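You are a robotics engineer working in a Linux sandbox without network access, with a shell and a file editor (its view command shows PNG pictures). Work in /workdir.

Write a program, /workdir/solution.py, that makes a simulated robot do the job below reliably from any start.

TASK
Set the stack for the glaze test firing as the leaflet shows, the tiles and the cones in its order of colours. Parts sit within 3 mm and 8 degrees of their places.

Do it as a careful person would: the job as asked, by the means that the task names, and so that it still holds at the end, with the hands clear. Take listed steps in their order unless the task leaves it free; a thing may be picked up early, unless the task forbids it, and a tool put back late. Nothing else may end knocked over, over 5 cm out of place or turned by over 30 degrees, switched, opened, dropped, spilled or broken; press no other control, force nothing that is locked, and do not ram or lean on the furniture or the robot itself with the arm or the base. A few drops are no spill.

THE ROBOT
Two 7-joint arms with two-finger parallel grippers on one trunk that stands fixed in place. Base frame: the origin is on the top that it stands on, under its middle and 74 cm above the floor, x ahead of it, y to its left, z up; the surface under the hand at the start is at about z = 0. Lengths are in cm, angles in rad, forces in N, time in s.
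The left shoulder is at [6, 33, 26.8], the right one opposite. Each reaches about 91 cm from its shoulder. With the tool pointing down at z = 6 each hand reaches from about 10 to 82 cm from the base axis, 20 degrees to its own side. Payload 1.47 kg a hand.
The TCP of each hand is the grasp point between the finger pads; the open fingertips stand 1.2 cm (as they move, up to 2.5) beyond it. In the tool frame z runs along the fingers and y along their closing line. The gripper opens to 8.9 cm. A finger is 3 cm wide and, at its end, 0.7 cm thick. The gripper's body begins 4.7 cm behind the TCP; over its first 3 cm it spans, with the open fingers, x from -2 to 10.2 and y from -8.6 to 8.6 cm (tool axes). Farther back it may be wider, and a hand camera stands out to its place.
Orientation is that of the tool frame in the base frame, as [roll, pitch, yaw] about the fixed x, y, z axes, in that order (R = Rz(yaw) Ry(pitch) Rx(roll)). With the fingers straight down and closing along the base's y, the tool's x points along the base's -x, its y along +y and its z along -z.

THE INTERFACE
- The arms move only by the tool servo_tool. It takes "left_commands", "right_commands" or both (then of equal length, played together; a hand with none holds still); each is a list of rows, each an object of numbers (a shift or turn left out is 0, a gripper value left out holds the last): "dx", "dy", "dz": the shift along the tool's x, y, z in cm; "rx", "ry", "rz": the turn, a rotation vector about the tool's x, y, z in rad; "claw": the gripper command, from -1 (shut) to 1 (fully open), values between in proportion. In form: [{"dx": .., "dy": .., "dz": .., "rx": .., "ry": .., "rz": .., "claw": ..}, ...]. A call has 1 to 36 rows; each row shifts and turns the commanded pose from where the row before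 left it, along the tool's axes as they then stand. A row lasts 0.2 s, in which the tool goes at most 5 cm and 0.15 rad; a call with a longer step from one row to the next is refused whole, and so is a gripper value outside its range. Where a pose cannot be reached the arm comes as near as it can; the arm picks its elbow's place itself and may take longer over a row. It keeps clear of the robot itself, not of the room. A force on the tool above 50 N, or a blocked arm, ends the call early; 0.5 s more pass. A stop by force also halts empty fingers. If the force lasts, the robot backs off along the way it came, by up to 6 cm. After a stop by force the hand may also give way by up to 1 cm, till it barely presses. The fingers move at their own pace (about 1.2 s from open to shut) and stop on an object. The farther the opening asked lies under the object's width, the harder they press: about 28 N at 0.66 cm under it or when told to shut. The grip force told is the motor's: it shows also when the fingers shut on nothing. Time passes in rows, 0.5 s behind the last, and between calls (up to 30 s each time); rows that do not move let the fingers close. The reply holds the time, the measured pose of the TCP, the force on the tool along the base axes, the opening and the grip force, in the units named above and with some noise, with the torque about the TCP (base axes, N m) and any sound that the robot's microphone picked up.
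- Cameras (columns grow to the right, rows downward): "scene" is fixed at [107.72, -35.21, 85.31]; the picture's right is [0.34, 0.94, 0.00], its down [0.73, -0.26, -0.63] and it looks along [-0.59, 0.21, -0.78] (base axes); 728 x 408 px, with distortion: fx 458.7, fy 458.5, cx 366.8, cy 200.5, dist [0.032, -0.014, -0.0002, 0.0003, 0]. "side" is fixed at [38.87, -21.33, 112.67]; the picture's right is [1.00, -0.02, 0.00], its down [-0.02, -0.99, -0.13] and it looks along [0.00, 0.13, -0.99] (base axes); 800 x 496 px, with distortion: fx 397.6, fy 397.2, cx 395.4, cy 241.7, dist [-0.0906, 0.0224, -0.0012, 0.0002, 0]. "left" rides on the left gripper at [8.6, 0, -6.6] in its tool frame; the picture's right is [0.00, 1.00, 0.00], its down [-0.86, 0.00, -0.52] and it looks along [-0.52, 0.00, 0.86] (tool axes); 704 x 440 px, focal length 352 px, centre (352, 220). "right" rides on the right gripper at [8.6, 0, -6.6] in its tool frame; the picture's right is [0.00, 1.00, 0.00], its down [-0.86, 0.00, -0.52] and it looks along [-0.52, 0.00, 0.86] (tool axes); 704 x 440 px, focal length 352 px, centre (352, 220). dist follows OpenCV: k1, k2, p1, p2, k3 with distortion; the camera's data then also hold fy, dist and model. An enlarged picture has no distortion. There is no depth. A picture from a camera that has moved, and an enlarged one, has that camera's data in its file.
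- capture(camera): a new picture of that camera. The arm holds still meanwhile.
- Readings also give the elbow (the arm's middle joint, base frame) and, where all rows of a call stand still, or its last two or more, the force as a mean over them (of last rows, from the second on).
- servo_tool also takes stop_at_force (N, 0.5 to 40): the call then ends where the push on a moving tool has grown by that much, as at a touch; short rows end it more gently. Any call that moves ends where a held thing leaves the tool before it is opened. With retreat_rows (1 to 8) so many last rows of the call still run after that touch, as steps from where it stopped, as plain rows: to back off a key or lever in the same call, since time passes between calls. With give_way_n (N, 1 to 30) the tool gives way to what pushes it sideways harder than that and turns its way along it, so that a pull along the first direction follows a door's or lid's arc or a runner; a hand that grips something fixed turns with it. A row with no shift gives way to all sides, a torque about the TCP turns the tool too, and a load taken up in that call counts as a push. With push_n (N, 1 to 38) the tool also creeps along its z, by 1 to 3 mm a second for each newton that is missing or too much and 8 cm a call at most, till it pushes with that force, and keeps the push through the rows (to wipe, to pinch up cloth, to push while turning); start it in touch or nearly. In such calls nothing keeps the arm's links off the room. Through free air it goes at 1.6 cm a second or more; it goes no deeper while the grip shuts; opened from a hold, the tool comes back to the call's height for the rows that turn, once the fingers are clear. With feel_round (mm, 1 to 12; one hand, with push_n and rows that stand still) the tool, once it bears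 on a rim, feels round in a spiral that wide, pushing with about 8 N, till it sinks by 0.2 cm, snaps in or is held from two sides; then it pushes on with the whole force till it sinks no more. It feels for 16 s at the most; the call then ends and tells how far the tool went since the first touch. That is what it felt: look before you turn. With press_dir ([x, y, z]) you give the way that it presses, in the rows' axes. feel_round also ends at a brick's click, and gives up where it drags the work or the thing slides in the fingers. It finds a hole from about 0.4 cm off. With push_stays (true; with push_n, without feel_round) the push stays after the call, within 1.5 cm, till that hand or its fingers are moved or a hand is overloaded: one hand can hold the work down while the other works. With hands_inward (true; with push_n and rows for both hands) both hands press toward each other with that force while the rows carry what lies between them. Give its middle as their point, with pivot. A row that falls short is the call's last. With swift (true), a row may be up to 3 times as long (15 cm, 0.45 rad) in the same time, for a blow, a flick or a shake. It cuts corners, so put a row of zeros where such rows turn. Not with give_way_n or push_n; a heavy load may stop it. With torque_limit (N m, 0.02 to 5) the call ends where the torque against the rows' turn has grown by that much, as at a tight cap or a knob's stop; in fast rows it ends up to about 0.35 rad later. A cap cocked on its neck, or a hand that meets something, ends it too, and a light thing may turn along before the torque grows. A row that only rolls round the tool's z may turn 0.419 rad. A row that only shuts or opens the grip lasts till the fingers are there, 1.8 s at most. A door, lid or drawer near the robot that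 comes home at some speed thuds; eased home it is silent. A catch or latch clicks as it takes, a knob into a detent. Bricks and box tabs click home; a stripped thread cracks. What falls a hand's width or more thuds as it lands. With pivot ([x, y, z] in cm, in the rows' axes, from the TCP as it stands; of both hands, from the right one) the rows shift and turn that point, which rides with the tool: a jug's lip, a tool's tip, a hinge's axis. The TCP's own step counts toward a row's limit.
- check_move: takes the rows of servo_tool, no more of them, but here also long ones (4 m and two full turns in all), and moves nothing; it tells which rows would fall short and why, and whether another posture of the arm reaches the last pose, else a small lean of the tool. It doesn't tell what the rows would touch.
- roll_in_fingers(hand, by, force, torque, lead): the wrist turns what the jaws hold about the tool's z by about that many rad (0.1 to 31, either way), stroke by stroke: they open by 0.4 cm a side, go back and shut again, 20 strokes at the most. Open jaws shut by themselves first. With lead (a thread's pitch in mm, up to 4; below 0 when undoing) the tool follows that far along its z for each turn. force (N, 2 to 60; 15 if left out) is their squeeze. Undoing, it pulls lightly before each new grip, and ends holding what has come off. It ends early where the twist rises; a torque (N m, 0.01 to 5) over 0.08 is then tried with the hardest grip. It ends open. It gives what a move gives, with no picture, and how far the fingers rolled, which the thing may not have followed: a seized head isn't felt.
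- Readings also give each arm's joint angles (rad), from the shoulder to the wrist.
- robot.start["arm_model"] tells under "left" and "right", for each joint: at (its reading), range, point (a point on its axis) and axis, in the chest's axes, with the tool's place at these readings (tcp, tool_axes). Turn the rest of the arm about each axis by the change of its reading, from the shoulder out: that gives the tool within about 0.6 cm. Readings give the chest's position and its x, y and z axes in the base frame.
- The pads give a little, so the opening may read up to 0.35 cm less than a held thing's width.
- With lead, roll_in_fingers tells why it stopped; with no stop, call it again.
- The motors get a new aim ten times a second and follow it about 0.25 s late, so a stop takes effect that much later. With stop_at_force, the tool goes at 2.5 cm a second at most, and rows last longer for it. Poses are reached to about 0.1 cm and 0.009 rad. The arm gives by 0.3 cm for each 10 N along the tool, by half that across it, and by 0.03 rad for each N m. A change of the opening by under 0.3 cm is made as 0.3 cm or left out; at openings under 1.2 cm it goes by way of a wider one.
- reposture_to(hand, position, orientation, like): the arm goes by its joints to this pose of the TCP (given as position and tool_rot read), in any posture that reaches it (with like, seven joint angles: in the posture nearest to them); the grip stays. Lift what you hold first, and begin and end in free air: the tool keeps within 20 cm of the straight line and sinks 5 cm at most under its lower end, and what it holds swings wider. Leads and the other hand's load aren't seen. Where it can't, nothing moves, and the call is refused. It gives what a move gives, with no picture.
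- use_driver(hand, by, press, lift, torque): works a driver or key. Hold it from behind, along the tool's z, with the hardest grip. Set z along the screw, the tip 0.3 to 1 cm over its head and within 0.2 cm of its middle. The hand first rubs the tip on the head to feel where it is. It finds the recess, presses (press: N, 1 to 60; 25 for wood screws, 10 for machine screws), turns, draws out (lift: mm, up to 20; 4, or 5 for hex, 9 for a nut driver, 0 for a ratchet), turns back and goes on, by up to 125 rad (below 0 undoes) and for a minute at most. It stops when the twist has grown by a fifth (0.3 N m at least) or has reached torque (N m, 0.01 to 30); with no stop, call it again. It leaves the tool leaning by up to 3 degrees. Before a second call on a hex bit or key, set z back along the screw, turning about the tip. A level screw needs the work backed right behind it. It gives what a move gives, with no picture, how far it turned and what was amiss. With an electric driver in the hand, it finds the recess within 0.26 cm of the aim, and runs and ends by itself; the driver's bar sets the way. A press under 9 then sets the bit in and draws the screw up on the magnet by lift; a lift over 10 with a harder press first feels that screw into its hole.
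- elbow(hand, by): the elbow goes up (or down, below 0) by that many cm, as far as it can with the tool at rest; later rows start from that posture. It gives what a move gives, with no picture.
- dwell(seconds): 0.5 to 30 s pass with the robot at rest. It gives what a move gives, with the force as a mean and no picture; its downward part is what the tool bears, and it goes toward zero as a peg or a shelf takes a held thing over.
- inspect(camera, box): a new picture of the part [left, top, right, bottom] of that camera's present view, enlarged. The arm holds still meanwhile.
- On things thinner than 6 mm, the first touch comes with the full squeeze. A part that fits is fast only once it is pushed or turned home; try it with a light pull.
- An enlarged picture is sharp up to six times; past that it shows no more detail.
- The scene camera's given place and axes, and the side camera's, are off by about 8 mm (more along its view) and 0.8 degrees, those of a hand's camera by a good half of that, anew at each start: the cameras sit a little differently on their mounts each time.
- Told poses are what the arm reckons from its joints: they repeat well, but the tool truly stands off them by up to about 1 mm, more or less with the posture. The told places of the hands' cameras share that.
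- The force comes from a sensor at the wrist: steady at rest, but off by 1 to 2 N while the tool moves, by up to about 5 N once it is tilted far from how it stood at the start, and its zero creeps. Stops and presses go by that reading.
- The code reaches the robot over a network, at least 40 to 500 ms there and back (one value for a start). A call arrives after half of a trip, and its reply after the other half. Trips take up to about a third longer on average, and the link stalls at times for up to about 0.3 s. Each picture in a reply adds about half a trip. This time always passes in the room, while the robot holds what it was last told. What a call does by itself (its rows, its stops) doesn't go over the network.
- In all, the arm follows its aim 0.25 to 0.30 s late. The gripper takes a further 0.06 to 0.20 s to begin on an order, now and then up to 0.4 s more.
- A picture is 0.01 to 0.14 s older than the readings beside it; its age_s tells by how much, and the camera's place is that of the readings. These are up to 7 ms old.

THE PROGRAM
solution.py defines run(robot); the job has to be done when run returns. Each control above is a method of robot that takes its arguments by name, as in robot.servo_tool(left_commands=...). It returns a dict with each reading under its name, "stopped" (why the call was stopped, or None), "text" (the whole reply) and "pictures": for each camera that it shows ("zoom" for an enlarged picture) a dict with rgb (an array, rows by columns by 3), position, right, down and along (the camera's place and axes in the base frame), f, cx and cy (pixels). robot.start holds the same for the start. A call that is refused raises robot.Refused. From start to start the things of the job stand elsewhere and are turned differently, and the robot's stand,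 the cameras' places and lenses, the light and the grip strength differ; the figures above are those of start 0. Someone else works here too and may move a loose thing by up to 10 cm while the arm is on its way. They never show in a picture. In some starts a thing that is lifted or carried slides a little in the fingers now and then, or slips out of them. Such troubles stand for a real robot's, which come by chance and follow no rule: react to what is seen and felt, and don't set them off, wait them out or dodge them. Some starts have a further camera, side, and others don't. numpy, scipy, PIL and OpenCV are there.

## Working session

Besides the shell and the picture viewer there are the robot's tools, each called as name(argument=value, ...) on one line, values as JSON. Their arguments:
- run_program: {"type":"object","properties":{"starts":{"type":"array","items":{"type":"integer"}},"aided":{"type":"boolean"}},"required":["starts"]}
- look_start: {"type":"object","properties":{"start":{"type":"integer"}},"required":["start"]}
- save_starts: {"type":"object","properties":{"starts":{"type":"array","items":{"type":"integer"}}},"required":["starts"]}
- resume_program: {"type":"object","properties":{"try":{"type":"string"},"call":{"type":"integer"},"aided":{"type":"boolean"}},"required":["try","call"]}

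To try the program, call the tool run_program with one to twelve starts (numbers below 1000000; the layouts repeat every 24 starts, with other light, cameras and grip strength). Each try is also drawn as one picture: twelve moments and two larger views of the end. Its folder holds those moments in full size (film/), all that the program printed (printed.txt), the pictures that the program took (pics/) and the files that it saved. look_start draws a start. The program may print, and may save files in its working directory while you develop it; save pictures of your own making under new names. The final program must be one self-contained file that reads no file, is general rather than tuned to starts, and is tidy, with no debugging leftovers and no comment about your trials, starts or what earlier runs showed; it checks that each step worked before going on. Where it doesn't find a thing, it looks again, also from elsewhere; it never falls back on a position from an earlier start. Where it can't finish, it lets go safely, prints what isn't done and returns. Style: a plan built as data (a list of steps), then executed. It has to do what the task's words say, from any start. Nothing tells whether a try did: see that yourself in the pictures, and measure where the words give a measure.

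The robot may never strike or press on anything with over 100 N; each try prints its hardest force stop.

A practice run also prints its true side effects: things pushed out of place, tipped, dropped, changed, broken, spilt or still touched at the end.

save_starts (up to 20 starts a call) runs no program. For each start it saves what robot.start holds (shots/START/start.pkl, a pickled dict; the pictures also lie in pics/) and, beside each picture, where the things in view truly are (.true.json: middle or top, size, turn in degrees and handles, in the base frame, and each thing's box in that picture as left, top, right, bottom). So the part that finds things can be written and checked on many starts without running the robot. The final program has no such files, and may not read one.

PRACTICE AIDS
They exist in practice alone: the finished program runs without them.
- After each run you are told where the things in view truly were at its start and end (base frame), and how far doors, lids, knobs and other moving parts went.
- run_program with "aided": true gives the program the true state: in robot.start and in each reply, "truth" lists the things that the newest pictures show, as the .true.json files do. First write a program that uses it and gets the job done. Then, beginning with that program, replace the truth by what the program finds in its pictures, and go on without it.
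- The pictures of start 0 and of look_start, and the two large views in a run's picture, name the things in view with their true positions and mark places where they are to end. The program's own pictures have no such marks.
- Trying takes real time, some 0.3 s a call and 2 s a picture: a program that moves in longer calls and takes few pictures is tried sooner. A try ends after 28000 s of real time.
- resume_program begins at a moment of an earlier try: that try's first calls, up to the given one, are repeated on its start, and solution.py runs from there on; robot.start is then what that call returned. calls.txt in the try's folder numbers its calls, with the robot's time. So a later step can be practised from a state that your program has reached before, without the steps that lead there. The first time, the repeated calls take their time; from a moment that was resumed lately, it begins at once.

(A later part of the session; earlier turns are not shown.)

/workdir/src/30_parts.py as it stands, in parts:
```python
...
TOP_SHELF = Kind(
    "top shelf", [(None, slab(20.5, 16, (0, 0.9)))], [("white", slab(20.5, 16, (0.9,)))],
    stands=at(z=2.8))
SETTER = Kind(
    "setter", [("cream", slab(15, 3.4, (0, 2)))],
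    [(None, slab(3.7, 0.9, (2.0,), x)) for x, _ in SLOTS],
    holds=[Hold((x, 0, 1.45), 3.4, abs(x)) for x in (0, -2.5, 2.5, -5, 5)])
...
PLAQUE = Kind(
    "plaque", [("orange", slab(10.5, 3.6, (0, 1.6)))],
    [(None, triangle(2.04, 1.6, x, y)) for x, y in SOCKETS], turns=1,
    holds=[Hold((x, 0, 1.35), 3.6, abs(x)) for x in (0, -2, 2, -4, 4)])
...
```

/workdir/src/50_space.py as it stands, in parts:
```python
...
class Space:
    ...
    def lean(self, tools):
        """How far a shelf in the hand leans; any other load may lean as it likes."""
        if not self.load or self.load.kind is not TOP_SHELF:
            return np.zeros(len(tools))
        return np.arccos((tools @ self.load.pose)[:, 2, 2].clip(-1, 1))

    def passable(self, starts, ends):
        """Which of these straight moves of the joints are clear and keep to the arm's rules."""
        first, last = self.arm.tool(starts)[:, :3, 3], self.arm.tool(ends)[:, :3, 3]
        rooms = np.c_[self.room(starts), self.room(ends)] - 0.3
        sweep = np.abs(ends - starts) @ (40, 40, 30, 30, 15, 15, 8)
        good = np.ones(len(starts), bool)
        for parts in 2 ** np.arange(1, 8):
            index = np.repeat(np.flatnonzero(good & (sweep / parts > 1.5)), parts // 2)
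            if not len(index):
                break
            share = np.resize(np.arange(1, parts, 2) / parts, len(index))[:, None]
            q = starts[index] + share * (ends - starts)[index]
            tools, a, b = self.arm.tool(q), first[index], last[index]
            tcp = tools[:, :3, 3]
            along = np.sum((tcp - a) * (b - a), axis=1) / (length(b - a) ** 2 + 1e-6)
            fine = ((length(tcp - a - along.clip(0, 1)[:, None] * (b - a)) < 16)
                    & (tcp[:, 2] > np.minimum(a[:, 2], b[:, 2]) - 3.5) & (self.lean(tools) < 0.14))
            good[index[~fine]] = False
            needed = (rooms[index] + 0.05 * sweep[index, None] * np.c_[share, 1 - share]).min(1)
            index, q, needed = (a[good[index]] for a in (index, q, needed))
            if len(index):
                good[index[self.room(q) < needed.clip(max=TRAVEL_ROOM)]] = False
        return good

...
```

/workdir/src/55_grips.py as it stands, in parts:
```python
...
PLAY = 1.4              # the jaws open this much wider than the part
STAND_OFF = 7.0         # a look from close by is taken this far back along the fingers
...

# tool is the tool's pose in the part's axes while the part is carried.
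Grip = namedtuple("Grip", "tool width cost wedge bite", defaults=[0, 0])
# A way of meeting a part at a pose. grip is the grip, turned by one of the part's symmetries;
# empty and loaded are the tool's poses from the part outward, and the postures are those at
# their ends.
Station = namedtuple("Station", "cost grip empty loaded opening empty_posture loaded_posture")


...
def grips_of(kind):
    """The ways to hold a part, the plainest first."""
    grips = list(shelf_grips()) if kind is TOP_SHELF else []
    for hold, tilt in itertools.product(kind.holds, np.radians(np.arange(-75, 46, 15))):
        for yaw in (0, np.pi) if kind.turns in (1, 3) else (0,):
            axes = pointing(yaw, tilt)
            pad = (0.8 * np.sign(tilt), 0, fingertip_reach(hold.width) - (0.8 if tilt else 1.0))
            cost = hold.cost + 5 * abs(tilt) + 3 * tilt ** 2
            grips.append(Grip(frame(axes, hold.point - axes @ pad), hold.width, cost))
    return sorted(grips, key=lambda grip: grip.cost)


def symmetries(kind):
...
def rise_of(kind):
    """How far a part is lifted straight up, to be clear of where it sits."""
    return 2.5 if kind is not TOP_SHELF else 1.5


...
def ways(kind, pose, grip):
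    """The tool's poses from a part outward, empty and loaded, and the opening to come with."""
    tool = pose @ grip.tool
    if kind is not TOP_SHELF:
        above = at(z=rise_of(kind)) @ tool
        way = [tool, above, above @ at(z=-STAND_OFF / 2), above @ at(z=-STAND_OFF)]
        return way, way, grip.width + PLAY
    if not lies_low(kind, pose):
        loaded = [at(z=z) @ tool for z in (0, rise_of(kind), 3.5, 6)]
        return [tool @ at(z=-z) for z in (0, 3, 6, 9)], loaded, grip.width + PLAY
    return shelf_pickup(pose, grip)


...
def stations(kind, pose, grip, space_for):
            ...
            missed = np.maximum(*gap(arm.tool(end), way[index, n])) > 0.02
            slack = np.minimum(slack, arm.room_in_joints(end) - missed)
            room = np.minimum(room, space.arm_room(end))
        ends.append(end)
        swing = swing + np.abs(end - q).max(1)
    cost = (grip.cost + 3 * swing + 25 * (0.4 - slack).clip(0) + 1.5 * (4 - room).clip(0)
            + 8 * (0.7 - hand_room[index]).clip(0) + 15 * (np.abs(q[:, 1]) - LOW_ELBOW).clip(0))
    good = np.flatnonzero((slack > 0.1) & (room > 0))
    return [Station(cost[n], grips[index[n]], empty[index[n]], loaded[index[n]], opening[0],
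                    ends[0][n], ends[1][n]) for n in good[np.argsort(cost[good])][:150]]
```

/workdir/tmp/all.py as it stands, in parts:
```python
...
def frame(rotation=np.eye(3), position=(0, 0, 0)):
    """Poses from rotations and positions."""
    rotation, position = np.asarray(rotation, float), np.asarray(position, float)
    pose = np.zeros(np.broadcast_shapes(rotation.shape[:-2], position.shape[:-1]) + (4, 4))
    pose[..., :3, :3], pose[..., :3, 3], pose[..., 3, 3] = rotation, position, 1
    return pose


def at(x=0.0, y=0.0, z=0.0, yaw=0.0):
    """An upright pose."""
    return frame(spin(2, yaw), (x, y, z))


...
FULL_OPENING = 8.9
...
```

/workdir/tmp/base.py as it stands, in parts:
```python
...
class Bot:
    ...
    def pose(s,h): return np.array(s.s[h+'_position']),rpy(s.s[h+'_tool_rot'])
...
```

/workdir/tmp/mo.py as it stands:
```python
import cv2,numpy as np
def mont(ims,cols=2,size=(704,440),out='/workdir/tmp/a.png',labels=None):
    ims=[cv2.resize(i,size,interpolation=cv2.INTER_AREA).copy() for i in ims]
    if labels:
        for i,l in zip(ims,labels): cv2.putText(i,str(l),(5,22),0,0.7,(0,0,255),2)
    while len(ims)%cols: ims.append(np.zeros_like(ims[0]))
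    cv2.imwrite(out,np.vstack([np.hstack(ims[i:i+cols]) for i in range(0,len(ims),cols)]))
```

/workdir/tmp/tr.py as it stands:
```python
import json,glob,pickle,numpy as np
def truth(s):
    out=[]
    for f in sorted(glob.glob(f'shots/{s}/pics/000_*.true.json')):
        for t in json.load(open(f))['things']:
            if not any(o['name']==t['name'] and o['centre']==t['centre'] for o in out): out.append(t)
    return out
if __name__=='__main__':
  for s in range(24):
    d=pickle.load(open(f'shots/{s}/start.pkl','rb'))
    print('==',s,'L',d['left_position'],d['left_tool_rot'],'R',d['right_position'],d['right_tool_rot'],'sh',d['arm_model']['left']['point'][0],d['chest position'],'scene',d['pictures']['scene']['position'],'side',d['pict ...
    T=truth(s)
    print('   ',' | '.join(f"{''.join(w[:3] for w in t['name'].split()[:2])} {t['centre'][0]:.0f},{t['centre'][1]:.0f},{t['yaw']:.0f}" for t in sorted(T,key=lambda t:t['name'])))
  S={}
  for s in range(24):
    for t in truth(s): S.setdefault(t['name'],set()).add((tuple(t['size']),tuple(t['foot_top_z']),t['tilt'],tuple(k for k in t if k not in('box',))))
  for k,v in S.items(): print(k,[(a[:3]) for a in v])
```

```bash
cd /workdir && cat src/65_table.py src/70_bench.py; cat tmp/lib.py
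```

```text
# ------------------------------------------------------------------- the table and the wall

class Table:
    """The table top, as a rectangle in the axes of its back edge (x points into the wall)."""

    def __init__(self, edge, low, high):
        self.edge, self.low, self.high = edge, low, high

    def area(self, step, centre=(0, 0, 0), reach=np.inf):
        """A grid of points on the top, up to that reach from a centre."""
        middle = apply(inverse(self.edge), np.array([centre], float))[0, :2].clip(self.low, self.high)
        xs, ys = (np.arange(a, b, step) for a, b in
                  zip(np.maximum(self.low, middle - reach), np.minimum(self.high, middle + reach)))
        x, y = np.meshgrid(xs, ys, indexing="ij")
        return apply(self.edge, np.stack([x, y, 0 * x], -1))


def measure_table(views):
    """Finds the table's top and the side on which the wall stands. None if that does not show."""
    area = box(np.arange(-50, 150), np.arange(-120, 120), (0,)).reshape(200, 240, 3)
    votes = {colour: np.zeros(area.shape[:2]) for colour in ("table", "cream", "brown")}
    seen = np.full(area.shape[:2], 0.1)
    for view in views:
        sees = view.sees(area.reshape(-1, 3)).reshape(area.shape[:2])
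        sees &= length(area - view.eye[:3, 3]) < 3 * view.eye[2, 3]
        pixels = view.project(area)[0]
        seen += sees
        for colour, vote in votes.items():
            vote += sees * view.chance(colour, pixels)
    top, wall, floor = (cv2.GaussianBlur(vote / seen, (0, 0), 2) for vote in votes.values())
    fall = -np.stack(np.gradient(top), -1)
    border = (top * (wall + floor) > 0.1) & (length(fall) > 0.03)
    count, labels, sizes, _ = cv2.connectedComponentsWithStats(np.uint8(top > 0.5))
    inside = area[(labels > 0) & (sizes[labels, cv2.CC_STAT_AREA] > 300)]
    if len(inside) < 1000:
        return None

    def border_length(angle):
        """The length of the longest straight border that faces that way."""
        normal = np.array([np.cos(angle), np.sin(angle)])
        weights = (fall[border] @ normal).clip(0) ** 5 / length(fall[border]) ** 4
        counts = np.histogram(area[border][:, :2] @ normal, 800, (-200, 200), weights=weights)[0]
        return gaussian_filter1d(counts.astype(float), 2).max()

    sides = np.radians(np.arange(90)[:, None] + (0, 90, 180, 270))
    options = []
    for angle in max(sides, key=lambda four: sum(border_length(a) ** 2 for a in four)):
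        local = apply(at(yaw=-angle), inside)[:, :2]
        low, high = np.sort(local, axis=0)[[25, -25]]
        beyond = area @ spin(2, angle)[:, 0] - high[0]
        evidence = (wall - 2 * floor)[(beyond > 4) & (beyond < 40)].sum()
        options.append((evidence * (high[0] - low[0] < 100) * (high[0] > 38), angle, low, high))
    options.sort(key=lambda option: -option[0])
    evidence, angle, low, high = options[0]
    note("table", np.degrees(angle).round(), low.round(1), high.round(1), [round(o[0]) for o in options])  #D
    if evidence < 100 + 2 * max(options[1][0], 0):
        return None
    return Table(at(yaw=angle) @ at(high[0]), low - (high[0] - 1, -1), high - (high[0] + 1, 1))
# ------------------------------------------------------------------- what is on the table

LEAFLET_HEIGHT, PART_HEIGHT = 27.0, 7.0
LOOSE_KINDS = [TOP_SHELF, SETTER, PLAQUE, CUP, *TILES.values(), PROP, EXTENSION, *CONES.values()]
MOUNT_SPREAD = (0.45, 0.45, 0.45, 0.008, 0.008, 0.008)
ARM_SPREAD = (0.07, 0.07, 0.07, 0.002, 0.002, 0.002)


class Bench:
    """What is known of the table and its things, and the arms' moves among them."""

    def __init__(self, rig):
        self.rig, self.table, self.things = rig, None, []
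        self.floor = LEAFLET_HEIGHT         # the hands stay above all that is not found yet
        self.random = np.random.default_rng(0)
        self.first_views = {name: rig.view(name, rig.robot.start["pictures"][name])
                            for name in rig.cameras}
        self.views = list(self.first_views.values())

    def of_kind(self, kind):
        return [thing for thing in self.things if thing.kind is kind]

    def others(self, *things):
        return [thing for thing in self.things if thing not in things]

    def space(self, hand, width, load, things, alone=False):
        """An arm's space among these things; if it is alone, the other arm will make way."""
        other = self.rig.arms[other_hand(hand)]
        solids = [*MAST, BEHIND, *other.column, *solids_of(things)]
        solids += wall_solids(self.table.edge) if self.table else []
        spheres = other.spheres(self.rig.posture(other_hand(hand))[None])[0][0], other.radii + 1.5
        if alone:
            spheres = other.shoulder[None], np.array([16.0])
        return Space(self.rig.arms[hand], solids, spheres, width, load, self.floor)

    def space_now(self, hand):
        return self.space(hand, self.rig.width(hand), self.rig.loads[hand], self.things)

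    def travel(self, hand, goal):
        """Takes an arm to a posture by clear moves."""
        direct = True
        for _ in range(5):
            space = self.space_now(hand)
            route = space.route(self.rig.posture(hand), goal, self.random, direct)
            if route is None:
                raise Trouble(f"no clear way for the {hand} arm")
            for n, posture in enumerate(route):
                if n and not space.passable(self.rig.posture(hand)[None], posture[None])[0]:
                    break
                try:
                    stopped = self.rig.swing(hand, posture)
                except Trouble:
                    direct = False
                    break
                if stopped:
                    raise Trouble(f"the {hand} arm was stopped: {stopped}")
            else:
                return
        raise Trouble(f"the {hand} arm does not get there")

    def make_way(self, hand, points):
        """Moves an arm well clear of the points, unless it is so already."""
        arm, draw, count = self.rig.arms[hand], self.random.uniform, 200
        places = arm.shoulder + np.c_[draw(-35, 40, (count, 2)), draw(5, 25, count)]
        tools = frame(pointing(draw(-np.pi, np.pi, count), draw(0, 0.6, count)), places)
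        q, now = arm.postures(tools, 12)[1], self.rig.posture(hand)
        q = np.vstack([now, q[(arm.room_in_joints(q) > 0.3) & (np.abs(q[:, 1]) < LOW_ELBOW)]])
        centres = arm.spheres(q)[0][:, arm.links > 2]
        apart = cKDTree(points).query(centres)[0].min(1)
        if apart[0] > 22:
            return
        merit = apart.clip(max=32) - 2 * travel_time(q, now)
        order = np.flatnonzero(apart > apart[0] + 1)
        order = order[np.argsort(-merit[order])][:300]
        space = self.space_now(hand)
        order = order[(space.arm_room(q[order]) > 3.5) & (space.room(q[order]) > TRAVEL_ROOM + 0.5)]
        for n in order[:12:2]:
            if space.route(now, q[n], self.random):
                self.travel(hand, q[n])
                return

    def viewpoints(self, hand, points, needs, distances, yaw):
        """Postures for a look at the points, with how much of their needs each would meet."""
        arm, space, draw = self.rig.arms[hand], self.space_now(hand), self.random.uniform
        count = 70
        yaws = draw(-np.pi, np.pi, count) if yaw is None else yaw + draw(-0.4, 0.4, count)
        eyes = frame(pointing(yaws, draw(-0.6, 0.3, count), draw(-0.3, 0.3, count))) @ HAND_CAMERA
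        aims = points[self.random.choice(len(points), count, p=needs / needs.sum())]
        middle = np.average(points, 0, needs)
        aims = middle + (aims - middle) * draw(0, 1, (count, 1)) * (np.ptp(points) > 0)
        eyes[:, :3, 3] = aims - draw(*distances, (count, 1)) * (eyes[:, :3, :3] @ (0, -0.15, 1))
        tools = eyes @ inverse(HAND_CAMERA)
        tools = tools[space.hand_room(tools) > TRAVEL_ROOM + 0.5]
        index, q = arm.postures(tools, 16)
        good = (arm.room_in_joints(q) > 0.25) & (np.abs(q[:, 1]) < LOW_ELBOW)
        index, q = index[good], q[good]
        good = space.arm_room(q) > 3 if len(q) else []
        index, q = index[good], q[good]
        times = travel_time(q, self.rig.posture(hand))
        things = Screens(solids_of(self.things))
        for n in np.unique(index):
            best = np.where(index == n, times, np.inf).argmin()
            view = copy.copy(self.first_views[hand])
            view.told, view.screens = tools[n] @ HAND_CAMERA, self.rig.screens(hand, q[best])
            met = shown(view, points, things) @ needs
            yield met / (1 + 0.04 * times[best]), hand, q[best]

    def look_over(self, points, needs, distances, hands=HANDS, yaw=None):
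        """Goes to where a hand camera shows the points best; returns its view, or None."""
        options = [option for hand in hands if not self.rig.loads[hand]
                   for option in self.viewpoints(hand, points, needs, distances, yaw)]
        for met, hand, posture in sorted(options, key=lambda option: -option[0])[:6]:
            if met > 0 and self.space_now(hand).route(self.rig.posture(hand), posture, self.random):
                try:
                    self.travel(hand, posture)
                    return self.rig.view(hand)
                except Trouble as trouble:
                    print(f"Choosing another viewpoint: {trouble}.")
        return None

    def look_at(self, things, distances, hands=HANDS, yaw=None):
        points = np.vstack([apply(thing.pose, thing.kind.corners) + (0, 0, 0.3) for thing in things])
        points = points[::len(points) // 200 + 1]
        return self.look_over(points, np.ones(len(points)), distances, hands, yaw)

    def measure_table(self):
        """Balances the cameras and measures the table from all views so far."""
        for camera in self.rig.cameras.values():
            camera.balance([view for view in self.views if view.camera is camera])
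        views = [view for view in self.views if view.camera.table is not None]
        self.table = measure_table(views) or self.table
        return self.table

    def hand_views(self):
        return [view for view in self.views if view.camera is not self.rig.cameras["scene"]
                and view.camera.table is not None]

    def find_wall(self):
        """Finds the wall in the first pictures; if need be the wrists turn to look around."""
        for hand in HANDS:
            tool = self.rig.tool(hand)
            if tool[2, 3] < self.floor + 5:
                self.rig.glide(hand, [at(z=self.floor + 5 - tool[2, 3]) @ tool], 3)
        turns = {hand: -1.5 * np.sign(self.rig.posture(hand)[6]) for hand in HANDS}
        for hand in HANDS * 3:
            if self.measure_table():
                return
            self.rig.swing(hand, self.rig.posture(hand) + np.eye(7)[6] * turns[hand])
            self.views.append(self.rig.view(hand))
        raise Trouble("the table's back edge is not seen")

    def cover(self, views, times, distances, most, area=None):
        """Adds views until an area, or all of the table within reach, is seen so many times."""
        left = np.inf
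        for _ in range(most):
            points = (self.table.area(3) if area is None else area).reshape(-1, 3) + (0, 0, 2)
            reach = np.min([length(points - arm.shoulder) for arm in self.rig.arms.values()], 0)
            weights = (reach < 105) / (1 + (length(points - (40, 0, 0)) / 60) ** 6)
            things = Screens(solids_of(self.of_kind(LEAFLET)))
            count = sum((shown(view, points, things) for view in views), np.zeros(len(points)))
            needs = weights * (count < times) * 0.4 ** count / weights.sum()
            note("cover", len(views), round(needs.sum(), 3))  #D
            if needs.sum() < 0.04 or 0.2 > needs.sum() > left - 0.015:
                break
            left = needs.sum()
            view = self.look_over(points, needs, distances)
            if view:
                views.append(view)
                self.views.append(view)
            if not self.things:
                self.measure_table()
        return views

    def add(self, kind):
        """Finds as many things of a kind as are still missing. Returns whether all are there."""
        missing = kind.count - len(self.of_kind(kind))
        stand, turns = kind.stands, None
        if kind is LEAFLET:
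            stand, turns = at(yaw=yaw_of(self.table.edge) - np.pi / 2), [-0.14, 0, 0.14]
        if missing:
            area = self.table.area(0.5 if kind.radius < 10 else 1.5)
            found = find(kind, [stand], self.hand_views(), self.things, area, missing, turns)
            note("add", kind.name, [(*t.pose[:3, 3].round(2), round(np.degrees(yaw_of(t.pose)), 1), round(t.score, 2)) for t in found])  #D
            self.things += found
        return len(self.of_kind(kind)) == kind.count

    def add_all(self, kinds):
        """Finds the things, with further views from elsewhere for as long as some are missing."""
        for _ in range(4):
            missing = [kind.name for kind in kinds if not self.add(kind)]
            if not missing:
                return
            self.cover([], 1, (30, 45), 6)
        raise Trouble(f"not found: {', '.join(missing)}")

    def calibrate(self):
        """Learns how each hand camera sits on its mount, from all round the marked shelf."""
        shelf, close = self.of_kind(BOTTOM_SHELF)[0], []
        shelf.pose[2, 3] = 0
        for hand in HANDS:
            self.make_way(other_hand(hand), shelf.middle + grid(12, 1) + (0, 0, 35))
            for yaw in np.arange(4) * np.pi / 2:
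                view = self.look_at([shelf], (22, 32), [hand], yaw)
                close += [view] if view else []
        self.views += close
        views = self.hand_views()
        freedoms = {self.rig.cameras[hand]: freedom(MOUNT_SPREAD) for hand in HANDS}
        freedoms[shelf] = on_table(shelf, 3, 0.3, 0)
        fit([shelf], views, self.things, freedoms, (1.5, 1.2, 0.8, 0.5))
        freedoms.update({view: freedom(ARM_SPREAD) for view in views})
        support = fit([shelf], views, self.things, freedoms, (0.4, 0.3, 0.15, 0.15))[shelf]
        note("calibrated", len(close), support, [(c.pose[:3, 3].round(2), rotation_vector(c.pose[:3, :3]).round(4)) for c in self.rig.cameras.values()], shelf.pose[:2, 3], np.degrees(yaw_of(shelf.pose)))  #D
        if support.share < 0.4:
            raise Trouble("the marked shelf is not seen clearly")

    def add_furniture(self):
        """Adds what the parts sit on, and the empty stand for the cones."""
        tiles = [self.of_kind(kind)[0].pose for kind in TILES.values()]
        rack = Thing(RACK, at(*np.median(tiles, 0)[:2, 3], yaw=yaw_of(tiles[0])))
        settle(rack, self.hand_views(), self.things)
        rest = Thing(SHELF_REST, self.of_kind(TOP_SHELF)[0].pose @ inverse(TOP_SHELF.stands))
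        self.things += [rack, rest]
        self.add(CONE_STAND)

    def read_order(self, kinds, places):
        """The order of colours in which the leaflet draws some parts at these places."""
        leaflet = self.of_kind(LEAFLET)[0]
        sheet = leaflet.pose @ SHEET_AXES
        points = apply(sheet, np.array([(x, y, -0.4) for x, y in places]))
        views = self.hand_views()
        for _ in range(5):
            order = drawn_order(kinds, apply(sheet, np.c_[places, (0, 0, 0)]), sheet, views)
            if order:
                return order
            view = self.look_over(points, np.ones(3), (22, 35), yaw=yaw_of(leaflet.pose) + np.pi / 2)
            views = [view] if view else []
        raise Trouble("the leaflet is not legible")

    def survey(self):
        """Finds the wall, the leaflet and all parts, and calibrates the hand cameras."""
        self.find_wall()
        self.cover(self.hand_views(), 2, (42, 60), 9)
        self.add_all([LEAFLET, BOTTOM_SHELF])
        self.floor = PART_HEIGHT
        self.calibrate()
        settle(self.of_kind(LEAFLET)[0], self.hand_views(), self.things)
        self.add_all(LOOSE_KINDS)
        self.add_furniture()
        self.floor = 0.0


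def drawn_order(kinds, points, sheet, views):
    """The order of the kinds whose colours best match the points on a sheet, if it is plain."""
    hues = {colour: np.mean(COLOURS[colour][1], 0)[:2] for colour in kinds}
    mean = np.mean(list(hues.values()), 0)
    around = grid(0.08, 1) @ sheet[:3, :3].T
    scores = dict.fromkeys(itertools.permutations(kinds), 0.0)
    for view in views:
        rays = points - view.eye[:3, 3]
        sharpness = (rays @ sheet[:3, 2] / length(rays) ** 2).min() * view.focal[0]
        if sharpness > 6 and view.sees((points[:, None] + 8 * around).reshape(-1, 3)).all():
            rgb = pick(view.rgb, view.project(points[:, None] + around)[0]).mean(1)
            seen = tones(rgb / view.camera.table * 100)[:, :2]
            seen -= seen.mean(0)
            for order in scores:
                wanted = np.array([hues[colour] - mean for colour in order])
                scores[order] = max(scores[order], np.sum(seen * wanted)
                                    / (np.linalg.norm(wanted) * (np.linalg.norm(seen) + 0.02)))
    note("order", {"".join(c[0] for c in o): round(s, 2) for o, s in scores.items()})  #D
    second, best = sorted(scores, key=scores.get)[-2:]
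    plain = scores[best] > max(0.8, scores[second] + 0.1)
    return [kinds[colour] for colour in best] if plain else None


def shown(view, points, things):
    """Which points a view shows from near and steeply enough."""
    eye = view.eye[:3, 3]
    far = length(points - eye)
    return view.sees(points, things) & (far < 75) & (eye[2] - points[:, 2] > 0.55 * far)


import glob,pickle,time,sys,json
sys.path.insert(0,'/workdir/tmp')
from mo import mont
from tr import truth
exec(compile(''.join(open(f).read() for f in sorted(glob.glob('/workdir/src/*.py'))),'/workdir/tmp/all.py','exec'))
open('/workdir/tmp/all.py','w').write(''.join(open(f).read() for f in sorted(glob.glob('/workdir/src/*.py'))))
np.set_printoptions(precision=3,suppress=True,linewidth=170,legacy="1.25")
def note(*a): print(*a)
NAMES={'marked bottom shelf':BOTTOM_SHELF,'spigot prop':PROP,'prop extension':EXTENSION,'slotted tile setter':SETTER,'thin top shelf':TOP_SHELF,'cone plaque':PLAQUE,'trial cup':CUP}
NAMES.update({f'{c} trial tile':k for c,k in TILES.items()});NAMES.update({f'{c} witness cone':k for c,k in CONES.items()})
def true_things(T):
    out=[]
    for t in T:
        k=NAMES[t['name']];c=t['centre']
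        P=at(c[0],c[1],t['foot_top_z'][0],np.radians(t['yaw']))
        out.append(Thing(k,P))
    return out
def start(s): return pickle.load(open(f'/workdir/shots/{s}/start.pkl','rb'))
def screens_of(st):
    C=[];R=[];S=[]
    for h in HANDS:
        a=Arm(st,h);q=np.array(st[h+'_joint angles'])*a.sign;c,T=a.spheres(q[None]);C.append(c[0]);R.append(a.radii)
        S+=[s.moved(T[0]) for s in finger_solids(8.9)+HAND_SOLIDS[:2]]
    return Screens(S,np.vstack(C),np.concatenate(R))
PAL=dict(table=(60,110,60),white=(255,255,255),cream=(150,220,240),tan=(60,140,200),brown=(30,50,100),orange=(0,100,255),red=(0,0,200),green=(0,220,0),blue=(255,0,0),yellow=(0,240,240),pink=(200,100,255),grey=(128,128,128),teal=(160,160,0),black=(0,0,0))
def classes(v):
    im=np.zeros(v.bins.shape+(3,))
    for c in COLOURS: im+=CHANCES[c][v.bins][...,None]*PAL[c]
    return im.astype(np.uint8)
def draw(v,things,k=2,im=None):
    im=cv2.resize(v.rgb[...,::-1] if im is None else im,None,fx=k,fy=k,interpolation=cv2.INTER_CUBIC)
    for t in things:
        sc=Screens([s for o in things if o is not t for s in o.solids])
        i,P,n,c,_=edges_in_view(v,t.kind,t.pose,sc)
        for u,cc in zip((v.project(P)[0]+.5)*k-.5,c): cv2.circle(im,(int(u[0]*16),int(u[1]*16)),14,(255,0,255) if cc else (255,255,0),-1,cv2.LINE_AA,4)
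    return im
def record(run):
    out=[];n=0
    with open(f'/workdir/runs/{run}/rec.pkl','rb') as f:
        while True:
            try: name,k,r=pickle.load(f)
            except Exception: return out
            if name!='start' and not isinstance(r,str): n+=1
            out.append((n,name,k,r))

class FakeRobot:
    class Refused(Exception): pass
    def __init__(s,st): s.start=st
def load_run(run,upto=None):
    """rig and list of (call, name, View) of a run"""
    rec=record(run); st=dict(rec[0][3])
    files=sorted(glob.glob(f'/workdir/runs/{run}/pics/*.png'))
    for n in st['pictures']: st['pictures'][n]['rgb']=cv2.imread(f'/workdir/runs/{run}/pics/000_{n}.png')[...,::-1].copy()
    files=[f for f in files if not f.split('/')[-1].startswith('000')]
    rig=Rig(FakeRobot(st)); out=[(0,n,rig.view(n,st['pictures'][n])) for n in rig.cameras]
    for n,name,k,r in rec[1:]:
        if isinstance(r,str): continue
        if upto is not None and n>upto: break
        rig.readings.update(r)
        for cam,p in r.get('pictures',{}).items():
            f=files.pop(0); p['rgb']=cv2.imread(f)[...,::-1].copy()
            out.append((n,k['camera'],rig.view(k['camera'],p)))
    for name,c in rig.cameras.items(): c.balance([v for _,m,v in out if m==name])
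    return rig,out
KINDS={k.name:k for k in [BOTTOM_SHELF,LEAFLET,RACK,CONE_STAND,SHELF_REST,*LOOSE_KINDS]}
def true_pose(t):
    k=NAMES[t['name']];c=t['centre'];P=at(c[0],c[1],t['foot_top_z'][0],np.radians(t['yaw']))
    return k,P
def load_bench(run,upto=None,survey=None):
    rig,vs=load_run(run,upto); b=Bench(rig); S=pickle.load(open(f'/workdir/runs/{survey or run}/survey.pkl','rb'))
    b.things=[Thing(KINDS[n],p) for n,p in S['things']]; b.table=Table(*S['table']); b.floor=0.
    for n,(p,t) in S['cams'].items(): rig.cameras[n].pose=p; rig.cameras[n].table=t
    b.views=[v for _,_,v in vs]; b.first_views={n:v for _,n,v in vs[:3]}
    for v,p in zip(b.views,S['views']): v.pose=p
    return b
def layout(s):
    S=pickle.load(open(f'/workdir/tmp/lay/{s}.pkl','rb')); rig=Rig(FakeRobot(start(s))); b=Bench(rig); rig.readings.update(S['readings'])
    b.things=[Thing(KINDS[n],p) for n,p in S['things']]; b.table=Table(*S['table']); b.floor=0.
    return b
_layout=layout
def layout(s):
    b=_layout(s)
    for t in b.things: t.pose[2,3]=t.kind.stands[2,3]
    return b
LAY=[s for s in range(24) if s!=22]
def plan(b):
    B=b.of_kind(BOTTOM_SHELF)[0].pose
    P=[(SETTER,at(*BAR,1.6))]+[(TILES[c],at(*BAR,1.6)@at(*s,.6)) for c,s in zip(('blue','green','red'),SLOTS)]+[(PROP,at(*d,1.6)) for d in DOTS]+[(EXTENSION,at(*d,6.6)) for d in DOTS]+[(TOP_SHELF,at(z=9.4)),(PLAQUE,at(-2,-3.6,10.3))]+[(CONES[c],at(-2,-3.6,10.3)@at(*s,.5)) for c,s in zip(('yellow','pink','grey'),SOCKETS)]+[(CUP,at(2,3,10.3))]
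    return [(k,B@p) for k,p in P]
def stage(s,name,skip=0):
    b=layout(s);done=[]
    for k,goal in plan(b):
        th=[t for t in b.of_kind(k) if t not in done][0];done.append(th)
        if k.name==name:
            if not skip: return b,th,goal,done
            skip-=1
        th.pose=goal
```

```bash
cd /workdir && cat tmp/t22.py tmp/t23.py tmp/par.sh tmp/map.py; ls tmp/lay | wc -l; ls runs | tail -20; ls runs/010_start9
```

```text
from lib import *
def say(k,tr):
    g=tr.source.grip
    if k is TOP_SHELF: return f"{tr.hand[0]}{tr.cost:.0f}/w{np.degrees(g.wedge):.0f}@{g.tool[0,3]:.0f},{g.tool[1,3]:.0f}"
    return f"{tr.hand[0]}{tr.cost:.0f}"+(f"/{np.degrees(np.arcsin(np.clip(g.tool[2,0],-1,1))):.0f}" if abs(g.tool[2,0])>.01 else '')
for s in map(int,sys.argv[1:]):
    b=layout(s);done=[];out=[];t0=time.time()
    for k,goal in plan(b):
        th=[t for t in b.of_kind(k) if t not in done][0];done.append(th); o=k.name[:3]+':'
        for _ in range(3):
            P=Planner(b,th,b.others(th)); tr=P.direct(goal) or P.by_way_of_parking(goal)
            if not tr: o+='NONE'; break
            b.rig.readings[tr.hand+'_joint angles']=tr.target.empty_posture*b.rig.arms[tr.hand].sign
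            th.pose=tr.goal
            if tr.goal is goal:
                if o[-1]!=':' or tr.cost>18 or k is TOP_SHELF: o+=say(k,tr)
                break
            o+=say(k,tr)+'>'
        th.pose=goal
        if o[-1]!=':': out.append(o)
    print(s,' '.join(out),round(time.time()-t0),flush=True)
from lib import *
def why(b,th,goal,things,grips=None):
  k=th.kind
  print(k.name,th.pose[:3,3],round(np.degrees(yaw_of(th.pose))),goal[:3,3],round(np.degrees(yaw_of(goal))),'near',[(t.kind.name,(t.middle-th.middle)[:2].round()) for t in things if length(t.middle-th.middle)<13])
  P=Planner(b,th,things)
  for label,pose in (('src',th.pose),('goal',goal)):
    for hand in HANDS:
      out=[]
      for n,grip in enumerate(P.grips):
        sf=functools.partial(P.space,hand)
        grips=[grip._replace(tool=turn@grip.tool) for turn in symmetries(k)]
        empty,loaded,opening=map(np.array,zip(*(ways(k,pose,g) for g in grips)))
        bare=sf(opening[0],None,[Thing(k,pose)]);full=sf(grip.width,Thing(k,inverse(grip.tool)),[])
        rooms=np.hstack([space.hand_room(way.reshape(-1,4,4)).reshape(way.shape[:2]) for space,way in ((bare,empty),(full,loaded[:,-3:]),(sf(grip.width,None,[]),loaded[:,:-3]))]).min(1)
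        i,q=bare.arm.postures(empty[:,0],32)
        if len(i) and (len(P.grips)<30 or rooms[i].max()>-.3):
            j=rooms[i].argmax(); ar=bare.arm_room(q); ok=rooms[i]>TIGHT_ROOM
            out.append(f"{np.degrees(np.arcsin(np.clip(grip.tool[2,0],-1,1))):.0f}:h{rooms[i[j]]:.1f}"+(f"a{ar[ok].max():.1f}n{len(P.stations(pose,hand,n))}" if ok.any() else ''))
      if label=='src' or not any('n' in o and not o.endswith('n0') for o in out): print('  ',label,hand,*out)
if __name__=='__main__':
  for a in sys.argv[1:]:
    s,name,*n=a.split(':'); b,th,goal,done=stage(int(s),name,*map(int,n)); why(b,th,goal,b.others(th))
par () 
{ 
    ( python $1 0 1 2 3 4 5 6 7 8 9 10 11 > tmp/o1.txt 2>&1 & python $1 12 13 14 15 16 17 18 19 20 21 23 > tmp/o2.txt 2>&1;
    wait );
    cat tmp/o1.txt tmp/o2.txt
}
from lib import *
def topmap(b,things=None,extra=(),k=5,title=''):
    im=np.full((150*k,110*k,3),255,np.uint8)
    px=lambda p:np.int32(np.c_[(p[:,0]+10)*k,(75-p[:,1])*k])
    for t in things or b.things:
        for s in t.solids:
            h=cv2.convexHull(px(s.corners)); cv2.fillPoly(im,[h],PAL.get(t.kind.patches[0][0]) if t.kind.patches[0][0]!='white' else (210,210,210)); cv2.polylines(im,[h],True,(0,0,0),1)
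    for s in list(extra)+[c for a in b.rig.arms.values() for c in a.column]+MAST[:1]:
        cv2.polylines(im,[cv2.convexHull(px(s.corners))],True,(255,0,0),1)
    e=apply(b.table.edge,np.array([(0,-200,0),(0,200,0.)])); cv2.polylines(im,[px(e)],False,(0,0,255),2)
    cv2.putText(im,title,(5,20),0,.7,(0,0,0),2)
    return im
if __name__=='__main__':
    ims=[topmap(load_bench(r),title=r,k=4) for r in sys.argv[1:]]
    n=4; ims+=[ims[0]*0]*(-len(ims)%n)
    cv2.imwrite('a.png',np.vstack([np.hstack(ims[i:i+n]) for i in range(0,len(ims),n)]))
23
009_start2
009_start3
009_start4
009_start5
009_start6
009_start7
009_start8
009_start9
010_start12
010_start13
010_start14
010_start15
010_start16
010_start17
010_start18
010_start19
010_start20
010_start21
010_start23
010_start9
calls.txt
film
film.png
log.txt
pics
printed.txt
rec.pkl
solution.py
survey.pkl
```

View /workdir/start0/pics/000_scene.png

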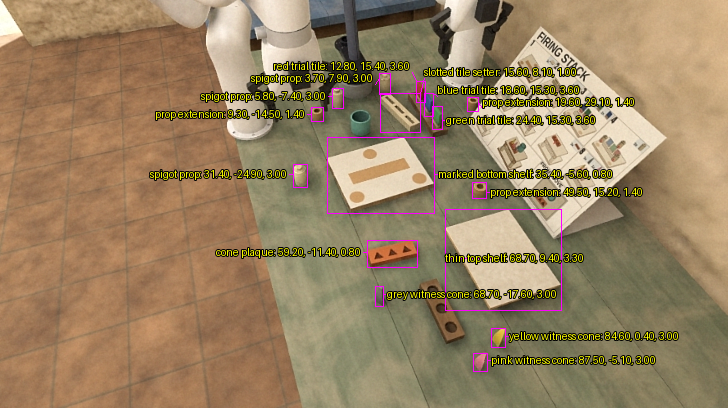

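```bash
cd /workdir
python - <<'EOF'
import re
def sub(path, old, new, count=1):
    s=open(path).read()
    assert s.count(old)>=1, (path, old)
    open(path,'w').write(s.replace(old,new,count))
# grips: skew + posture at the part
sub('src/55_grips.py','''# tool is the tool's pose in the part's axes while the part is carried.
Grip = namedtuple("Grip", "tool width cost wedge bite", defaults=[0, 0])
# A way of meeting a part at a pose. grip is the grip, turned by one of the part's symmetries;
# empty and loaded are the tool's poses from the part outward, and the postures are those at
# their ends.
Station = namedtuple("Station", "cost grip empty loaded opening empty_posture loaded_posture")
''','''# tool is the tool's pose in the part's axes while the part is carried. Jaws that come askew
# turn the part by that angle as they shut.
Grip = namedtuple("Grip", "tool width cost wedge bite askew", defaults=[0, 0, 0])
# A way of meeting a part at a pose. grip is the grip, turned by one of the part's symmetries;
# empty and loaded are the tool's poses from the part outward; the postures are those at the
# part and at the ends of these ways.
Station = namedtuple("Station", "cost grip empty loaded opening posture empty_posture loaded_posture")
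''')
sub('src/55_grips.py','''            grips.append(Grip(frame(axes, hold.point - axes @ pad), hold.width, cost))
''','''            grips.append(Grip(frame(axes, hold.point - axes @ pad), hold.width, cost))
            if kind in (SETTER, PLAQUE) and not hold.cost and 0.4 < abs(tilt) < 0.8:
                grips += [grips[-1]._replace(cost=cost + 60, askew=turn) for turn in (-0.6, 0.6)]
''')
sub('src/55_grips.py','''    tool = pose @ grip.tool
    if kind is not TOP_SHELF:
        above = at(z=rise_of(kind)) @ tool
        way = [tool, above, above @ at(z=-STAND_OFF / 2), above @ at(z=-STAND_OFF)]
        return way, way, grip.width + PLAY
''','''    tool = pose @ at(yaw=grip.askew) @ grip.tool
    if kind is not TOP_SHELF:
        above = at(z=rise_of(kind)) @ tool
        way = [tool, above, above @ at(z=-STAND_OFF / 2), above @ at(z=-STAND_OFF)]
        return way, way, min(grip.width + PLAY + 6 * abs(grip.askew), FULL_OPENING)
''')
sub('src/55_grips.py','''empty[index[n]], loaded[index[n]], opening[0],
                    ends[0][n], ends[1][n])''','''empty[index[n]], loaded[index[n]], opening[0],
                    q[n], ends[0][n], ends[1][n])''')
sub('src/55_grips.py','''return [tool @ at(z=-z) for z in (0, 3, 6, 9)], loaded, grip.width + PLAY''','''return [tool @ at(z=-z) for z in (0, 3, 6, 9)], loaded, grip.width + PLAY''')
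sub('src/50_space.py','(self.lean(tools) < 0.14)','(self.lean(tools) < 0.2)')
EOF
cat tmp/t27.py | head -30; cat runs/010_start9/log.txt | cut -c1-200 | tail -40; cat runs/010_start9/printed.txt | tail
```

```text
from lib import *
import lib,re
lib.note=lambda *a: LOG.append(a)
def errs(things,s):
    err=[]
    for t in truth(s%24):
        k,P=true_pose(t);c=[x.pose for x in things if x.kind is k]
        if not c: err.append((99,k.name,0));continue
        e=min(length((p@at(yaw=a)@at(y=.26*(k.turns==3)))[:2,3]-P[:2,3]) for p in c for a in (0,2.094,4.189))
        ya=0 if not k.turns else abs(np.degrees(wrap(yaw_of(c[0])-yaw_of(P),2*np.pi/k.turns)))
        err.append((round(e,2),k.name,round(ya,1)))
    return err
for run in sys.argv[1:]:
    LOG=[];s=int(run.split('start')[1]);t0=time.time()
    L=open(f'/workdir/runs/{run}/log.txt').read()
    n=int(re.search(r'\[(\d+) [^\]]*\] add leaflet',L)[1])
    rig,vs=load_run(run,n); b=Bench(rig); b.views=[v for _,_,v in vs]; b.measure_table()
    b.add(LEAFLET);b.add(BOTTOM_SHELF)
    out=[(t.kind.name[:4],round(t.score,2)) for t in b.things]+[e for e in errs(b.things,s) if e[1]=='bottom shelf']
    if 'calibrated' in L:
        b=load_bench(run); b.things=b.things[:2]
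        for k in LOOSE_KINDS: b.add(k)
        e=errs(b.things,s); out+=[len(b.things),sorted(e)[-2:],max(x[2] for x in e),sorted((round(t.score,2),t.kind.name) for t in b.things[2:])[:2]]
        fa=[(sorted(x[2] for x in l[2])[::-1][KINDS[l[1]].count],l[1]) for l in LOG if l[0]=='   ' and len(l[2])>KINDS[l[1]].count]
        out+=['false',sorted(fa)[-2:]]
    print(s,*out,round(time.time()-t0),flush=True)
[1 t1 c2] table 90.0 [ -37. -123.] [47.  9.] [2438, 0, 0, 0]
[1 t1 c2] cover 2 0.614
[3 t4 c2] table 90.0 [ -37. -123.] [47.  9.] [2456, 0, 0, 0]
[3 t4 c2] cover 3 0.414
[6 t9 c3] table 90.0 [ -37. -129.] [47.  9.] [2456, 0, 0, 0]
[6 t9 c3] cover 4 0.286
[8 t13 c4] table 90.0 [ -37. -129.] [47.  9.] [2456, 0, 0, 0]
[8 t13 c4] cover 5 0.181
[11 t18 c5] table 90.0 [ -37. -129.] [47.  9.] [2456, 0, 0, 0]
[11 t18 c5] cover 6 0.143
[14 t24 c6] table 90.0 [ -37. -129.] [47.  9.] [2789, 0, 0, 0]
[14 t24 c6] cover 7 0.101
[16 t28 c7] table 90.0 [ -37. -129.] [47.  9.] [2789, 0, 0, 0]
[16 t28 c7] cover 8 0.092
[16 t28 c7] add leaflet [(68.27, 23.02, 0.03, 7.0, 1.21)]
[16 t28 c8] add bottom shelf [(57.88, 3.44, -0.02, -0.5, 1.35)]
[36 t63 c11] calibrated 8 Support(share=0.9554012196664167, count=7244) [(array([0., 0., 0.]), array([0., 0., 0.])), (array([ 0.37, -0.3 ,  0.25]), array([-0.003, -0.001, -0.003])), (array([ 0.14, -0.
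[36 t63 c12] add top shelf [(84.5, 8.23, 2.79, 175.0, 1.86)]
[36 t63 c13] add setter [(30.1, 0.19, -0.01, 161.8, 0.87)]
[36 t63 c15] add plaque [(81.27, -15.32, 0.0, 113.9, 1.68)]
[36 t63 c15] add cup [(15.07, -6.44, 0.02, 0.0, 1.79)]
[36 t63 c15] add red tile [(25.31, 15.56, 0.56, 2.7, 1.38)]
[36 t63 c16] add green tile [(36.89, 16.13, 0.59, 3.2, 1.63)]
[36 t63 c16] add blue tile [(31.1, 15.84, 0.58, 3.1, 1.59)]
[36 t63 c17] add prop [(20.35, 5.33, -0.0, 0.0, 1.39), (34.01, -20.74, 0.01, 0.0, 1.38), (24.11, -4.55, -0.02, 0.0, 1.37)]
[36 t63 c17] add extension [(49.05, -14.98, -0.03, 0.0, 1.56), (53.37, -24.03, -0.02, 0.0, 1.44), (36.09, 29.01, -0.03, 0.0, 1.42)]
[36 t63 c18] add yellow cone [(79.59, -6.49, 0.04, 27.3, 1.68)]
[36 t63 c19] add pink cone [(61.58, -19.21, 0.06, 1.5, 1.48)]
[36 t63 c19] add grey cone [(74.1, -14.54, 0.04, 88.0, 1.32)]
[36 t63 c20] add cone stand [(95.14, -7.01, 0.02, -0.3, 1.03)]
[36 t63 c20] order {'rgb': 0.0, 'rbg': 0.0, 'grb': 0.0, 'gbr': 0.0, 'brg': 0.0, 'bgr': 0.0}
[38 t77 c20] order {'rgb': 0.0, 'rbg': 0.0, 'grb': 0.0, 'gbr': 0.54, 'brg': 0.0, 'bgr': 0.95}
[38 t77 c20] order {'ypg': 0.92, 'ygp': 0.36, 'pyg': 0.0, 'pgy': 0.0, 'gyp': 0.0, 'gpy': 0.0}
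[38 t77 c20] ['blue tile', 'green tile', 'red tile', 'yellow cone', 'pink cone', 'grey cone']
sim 77 real 139 cpu 20 calls 38
```

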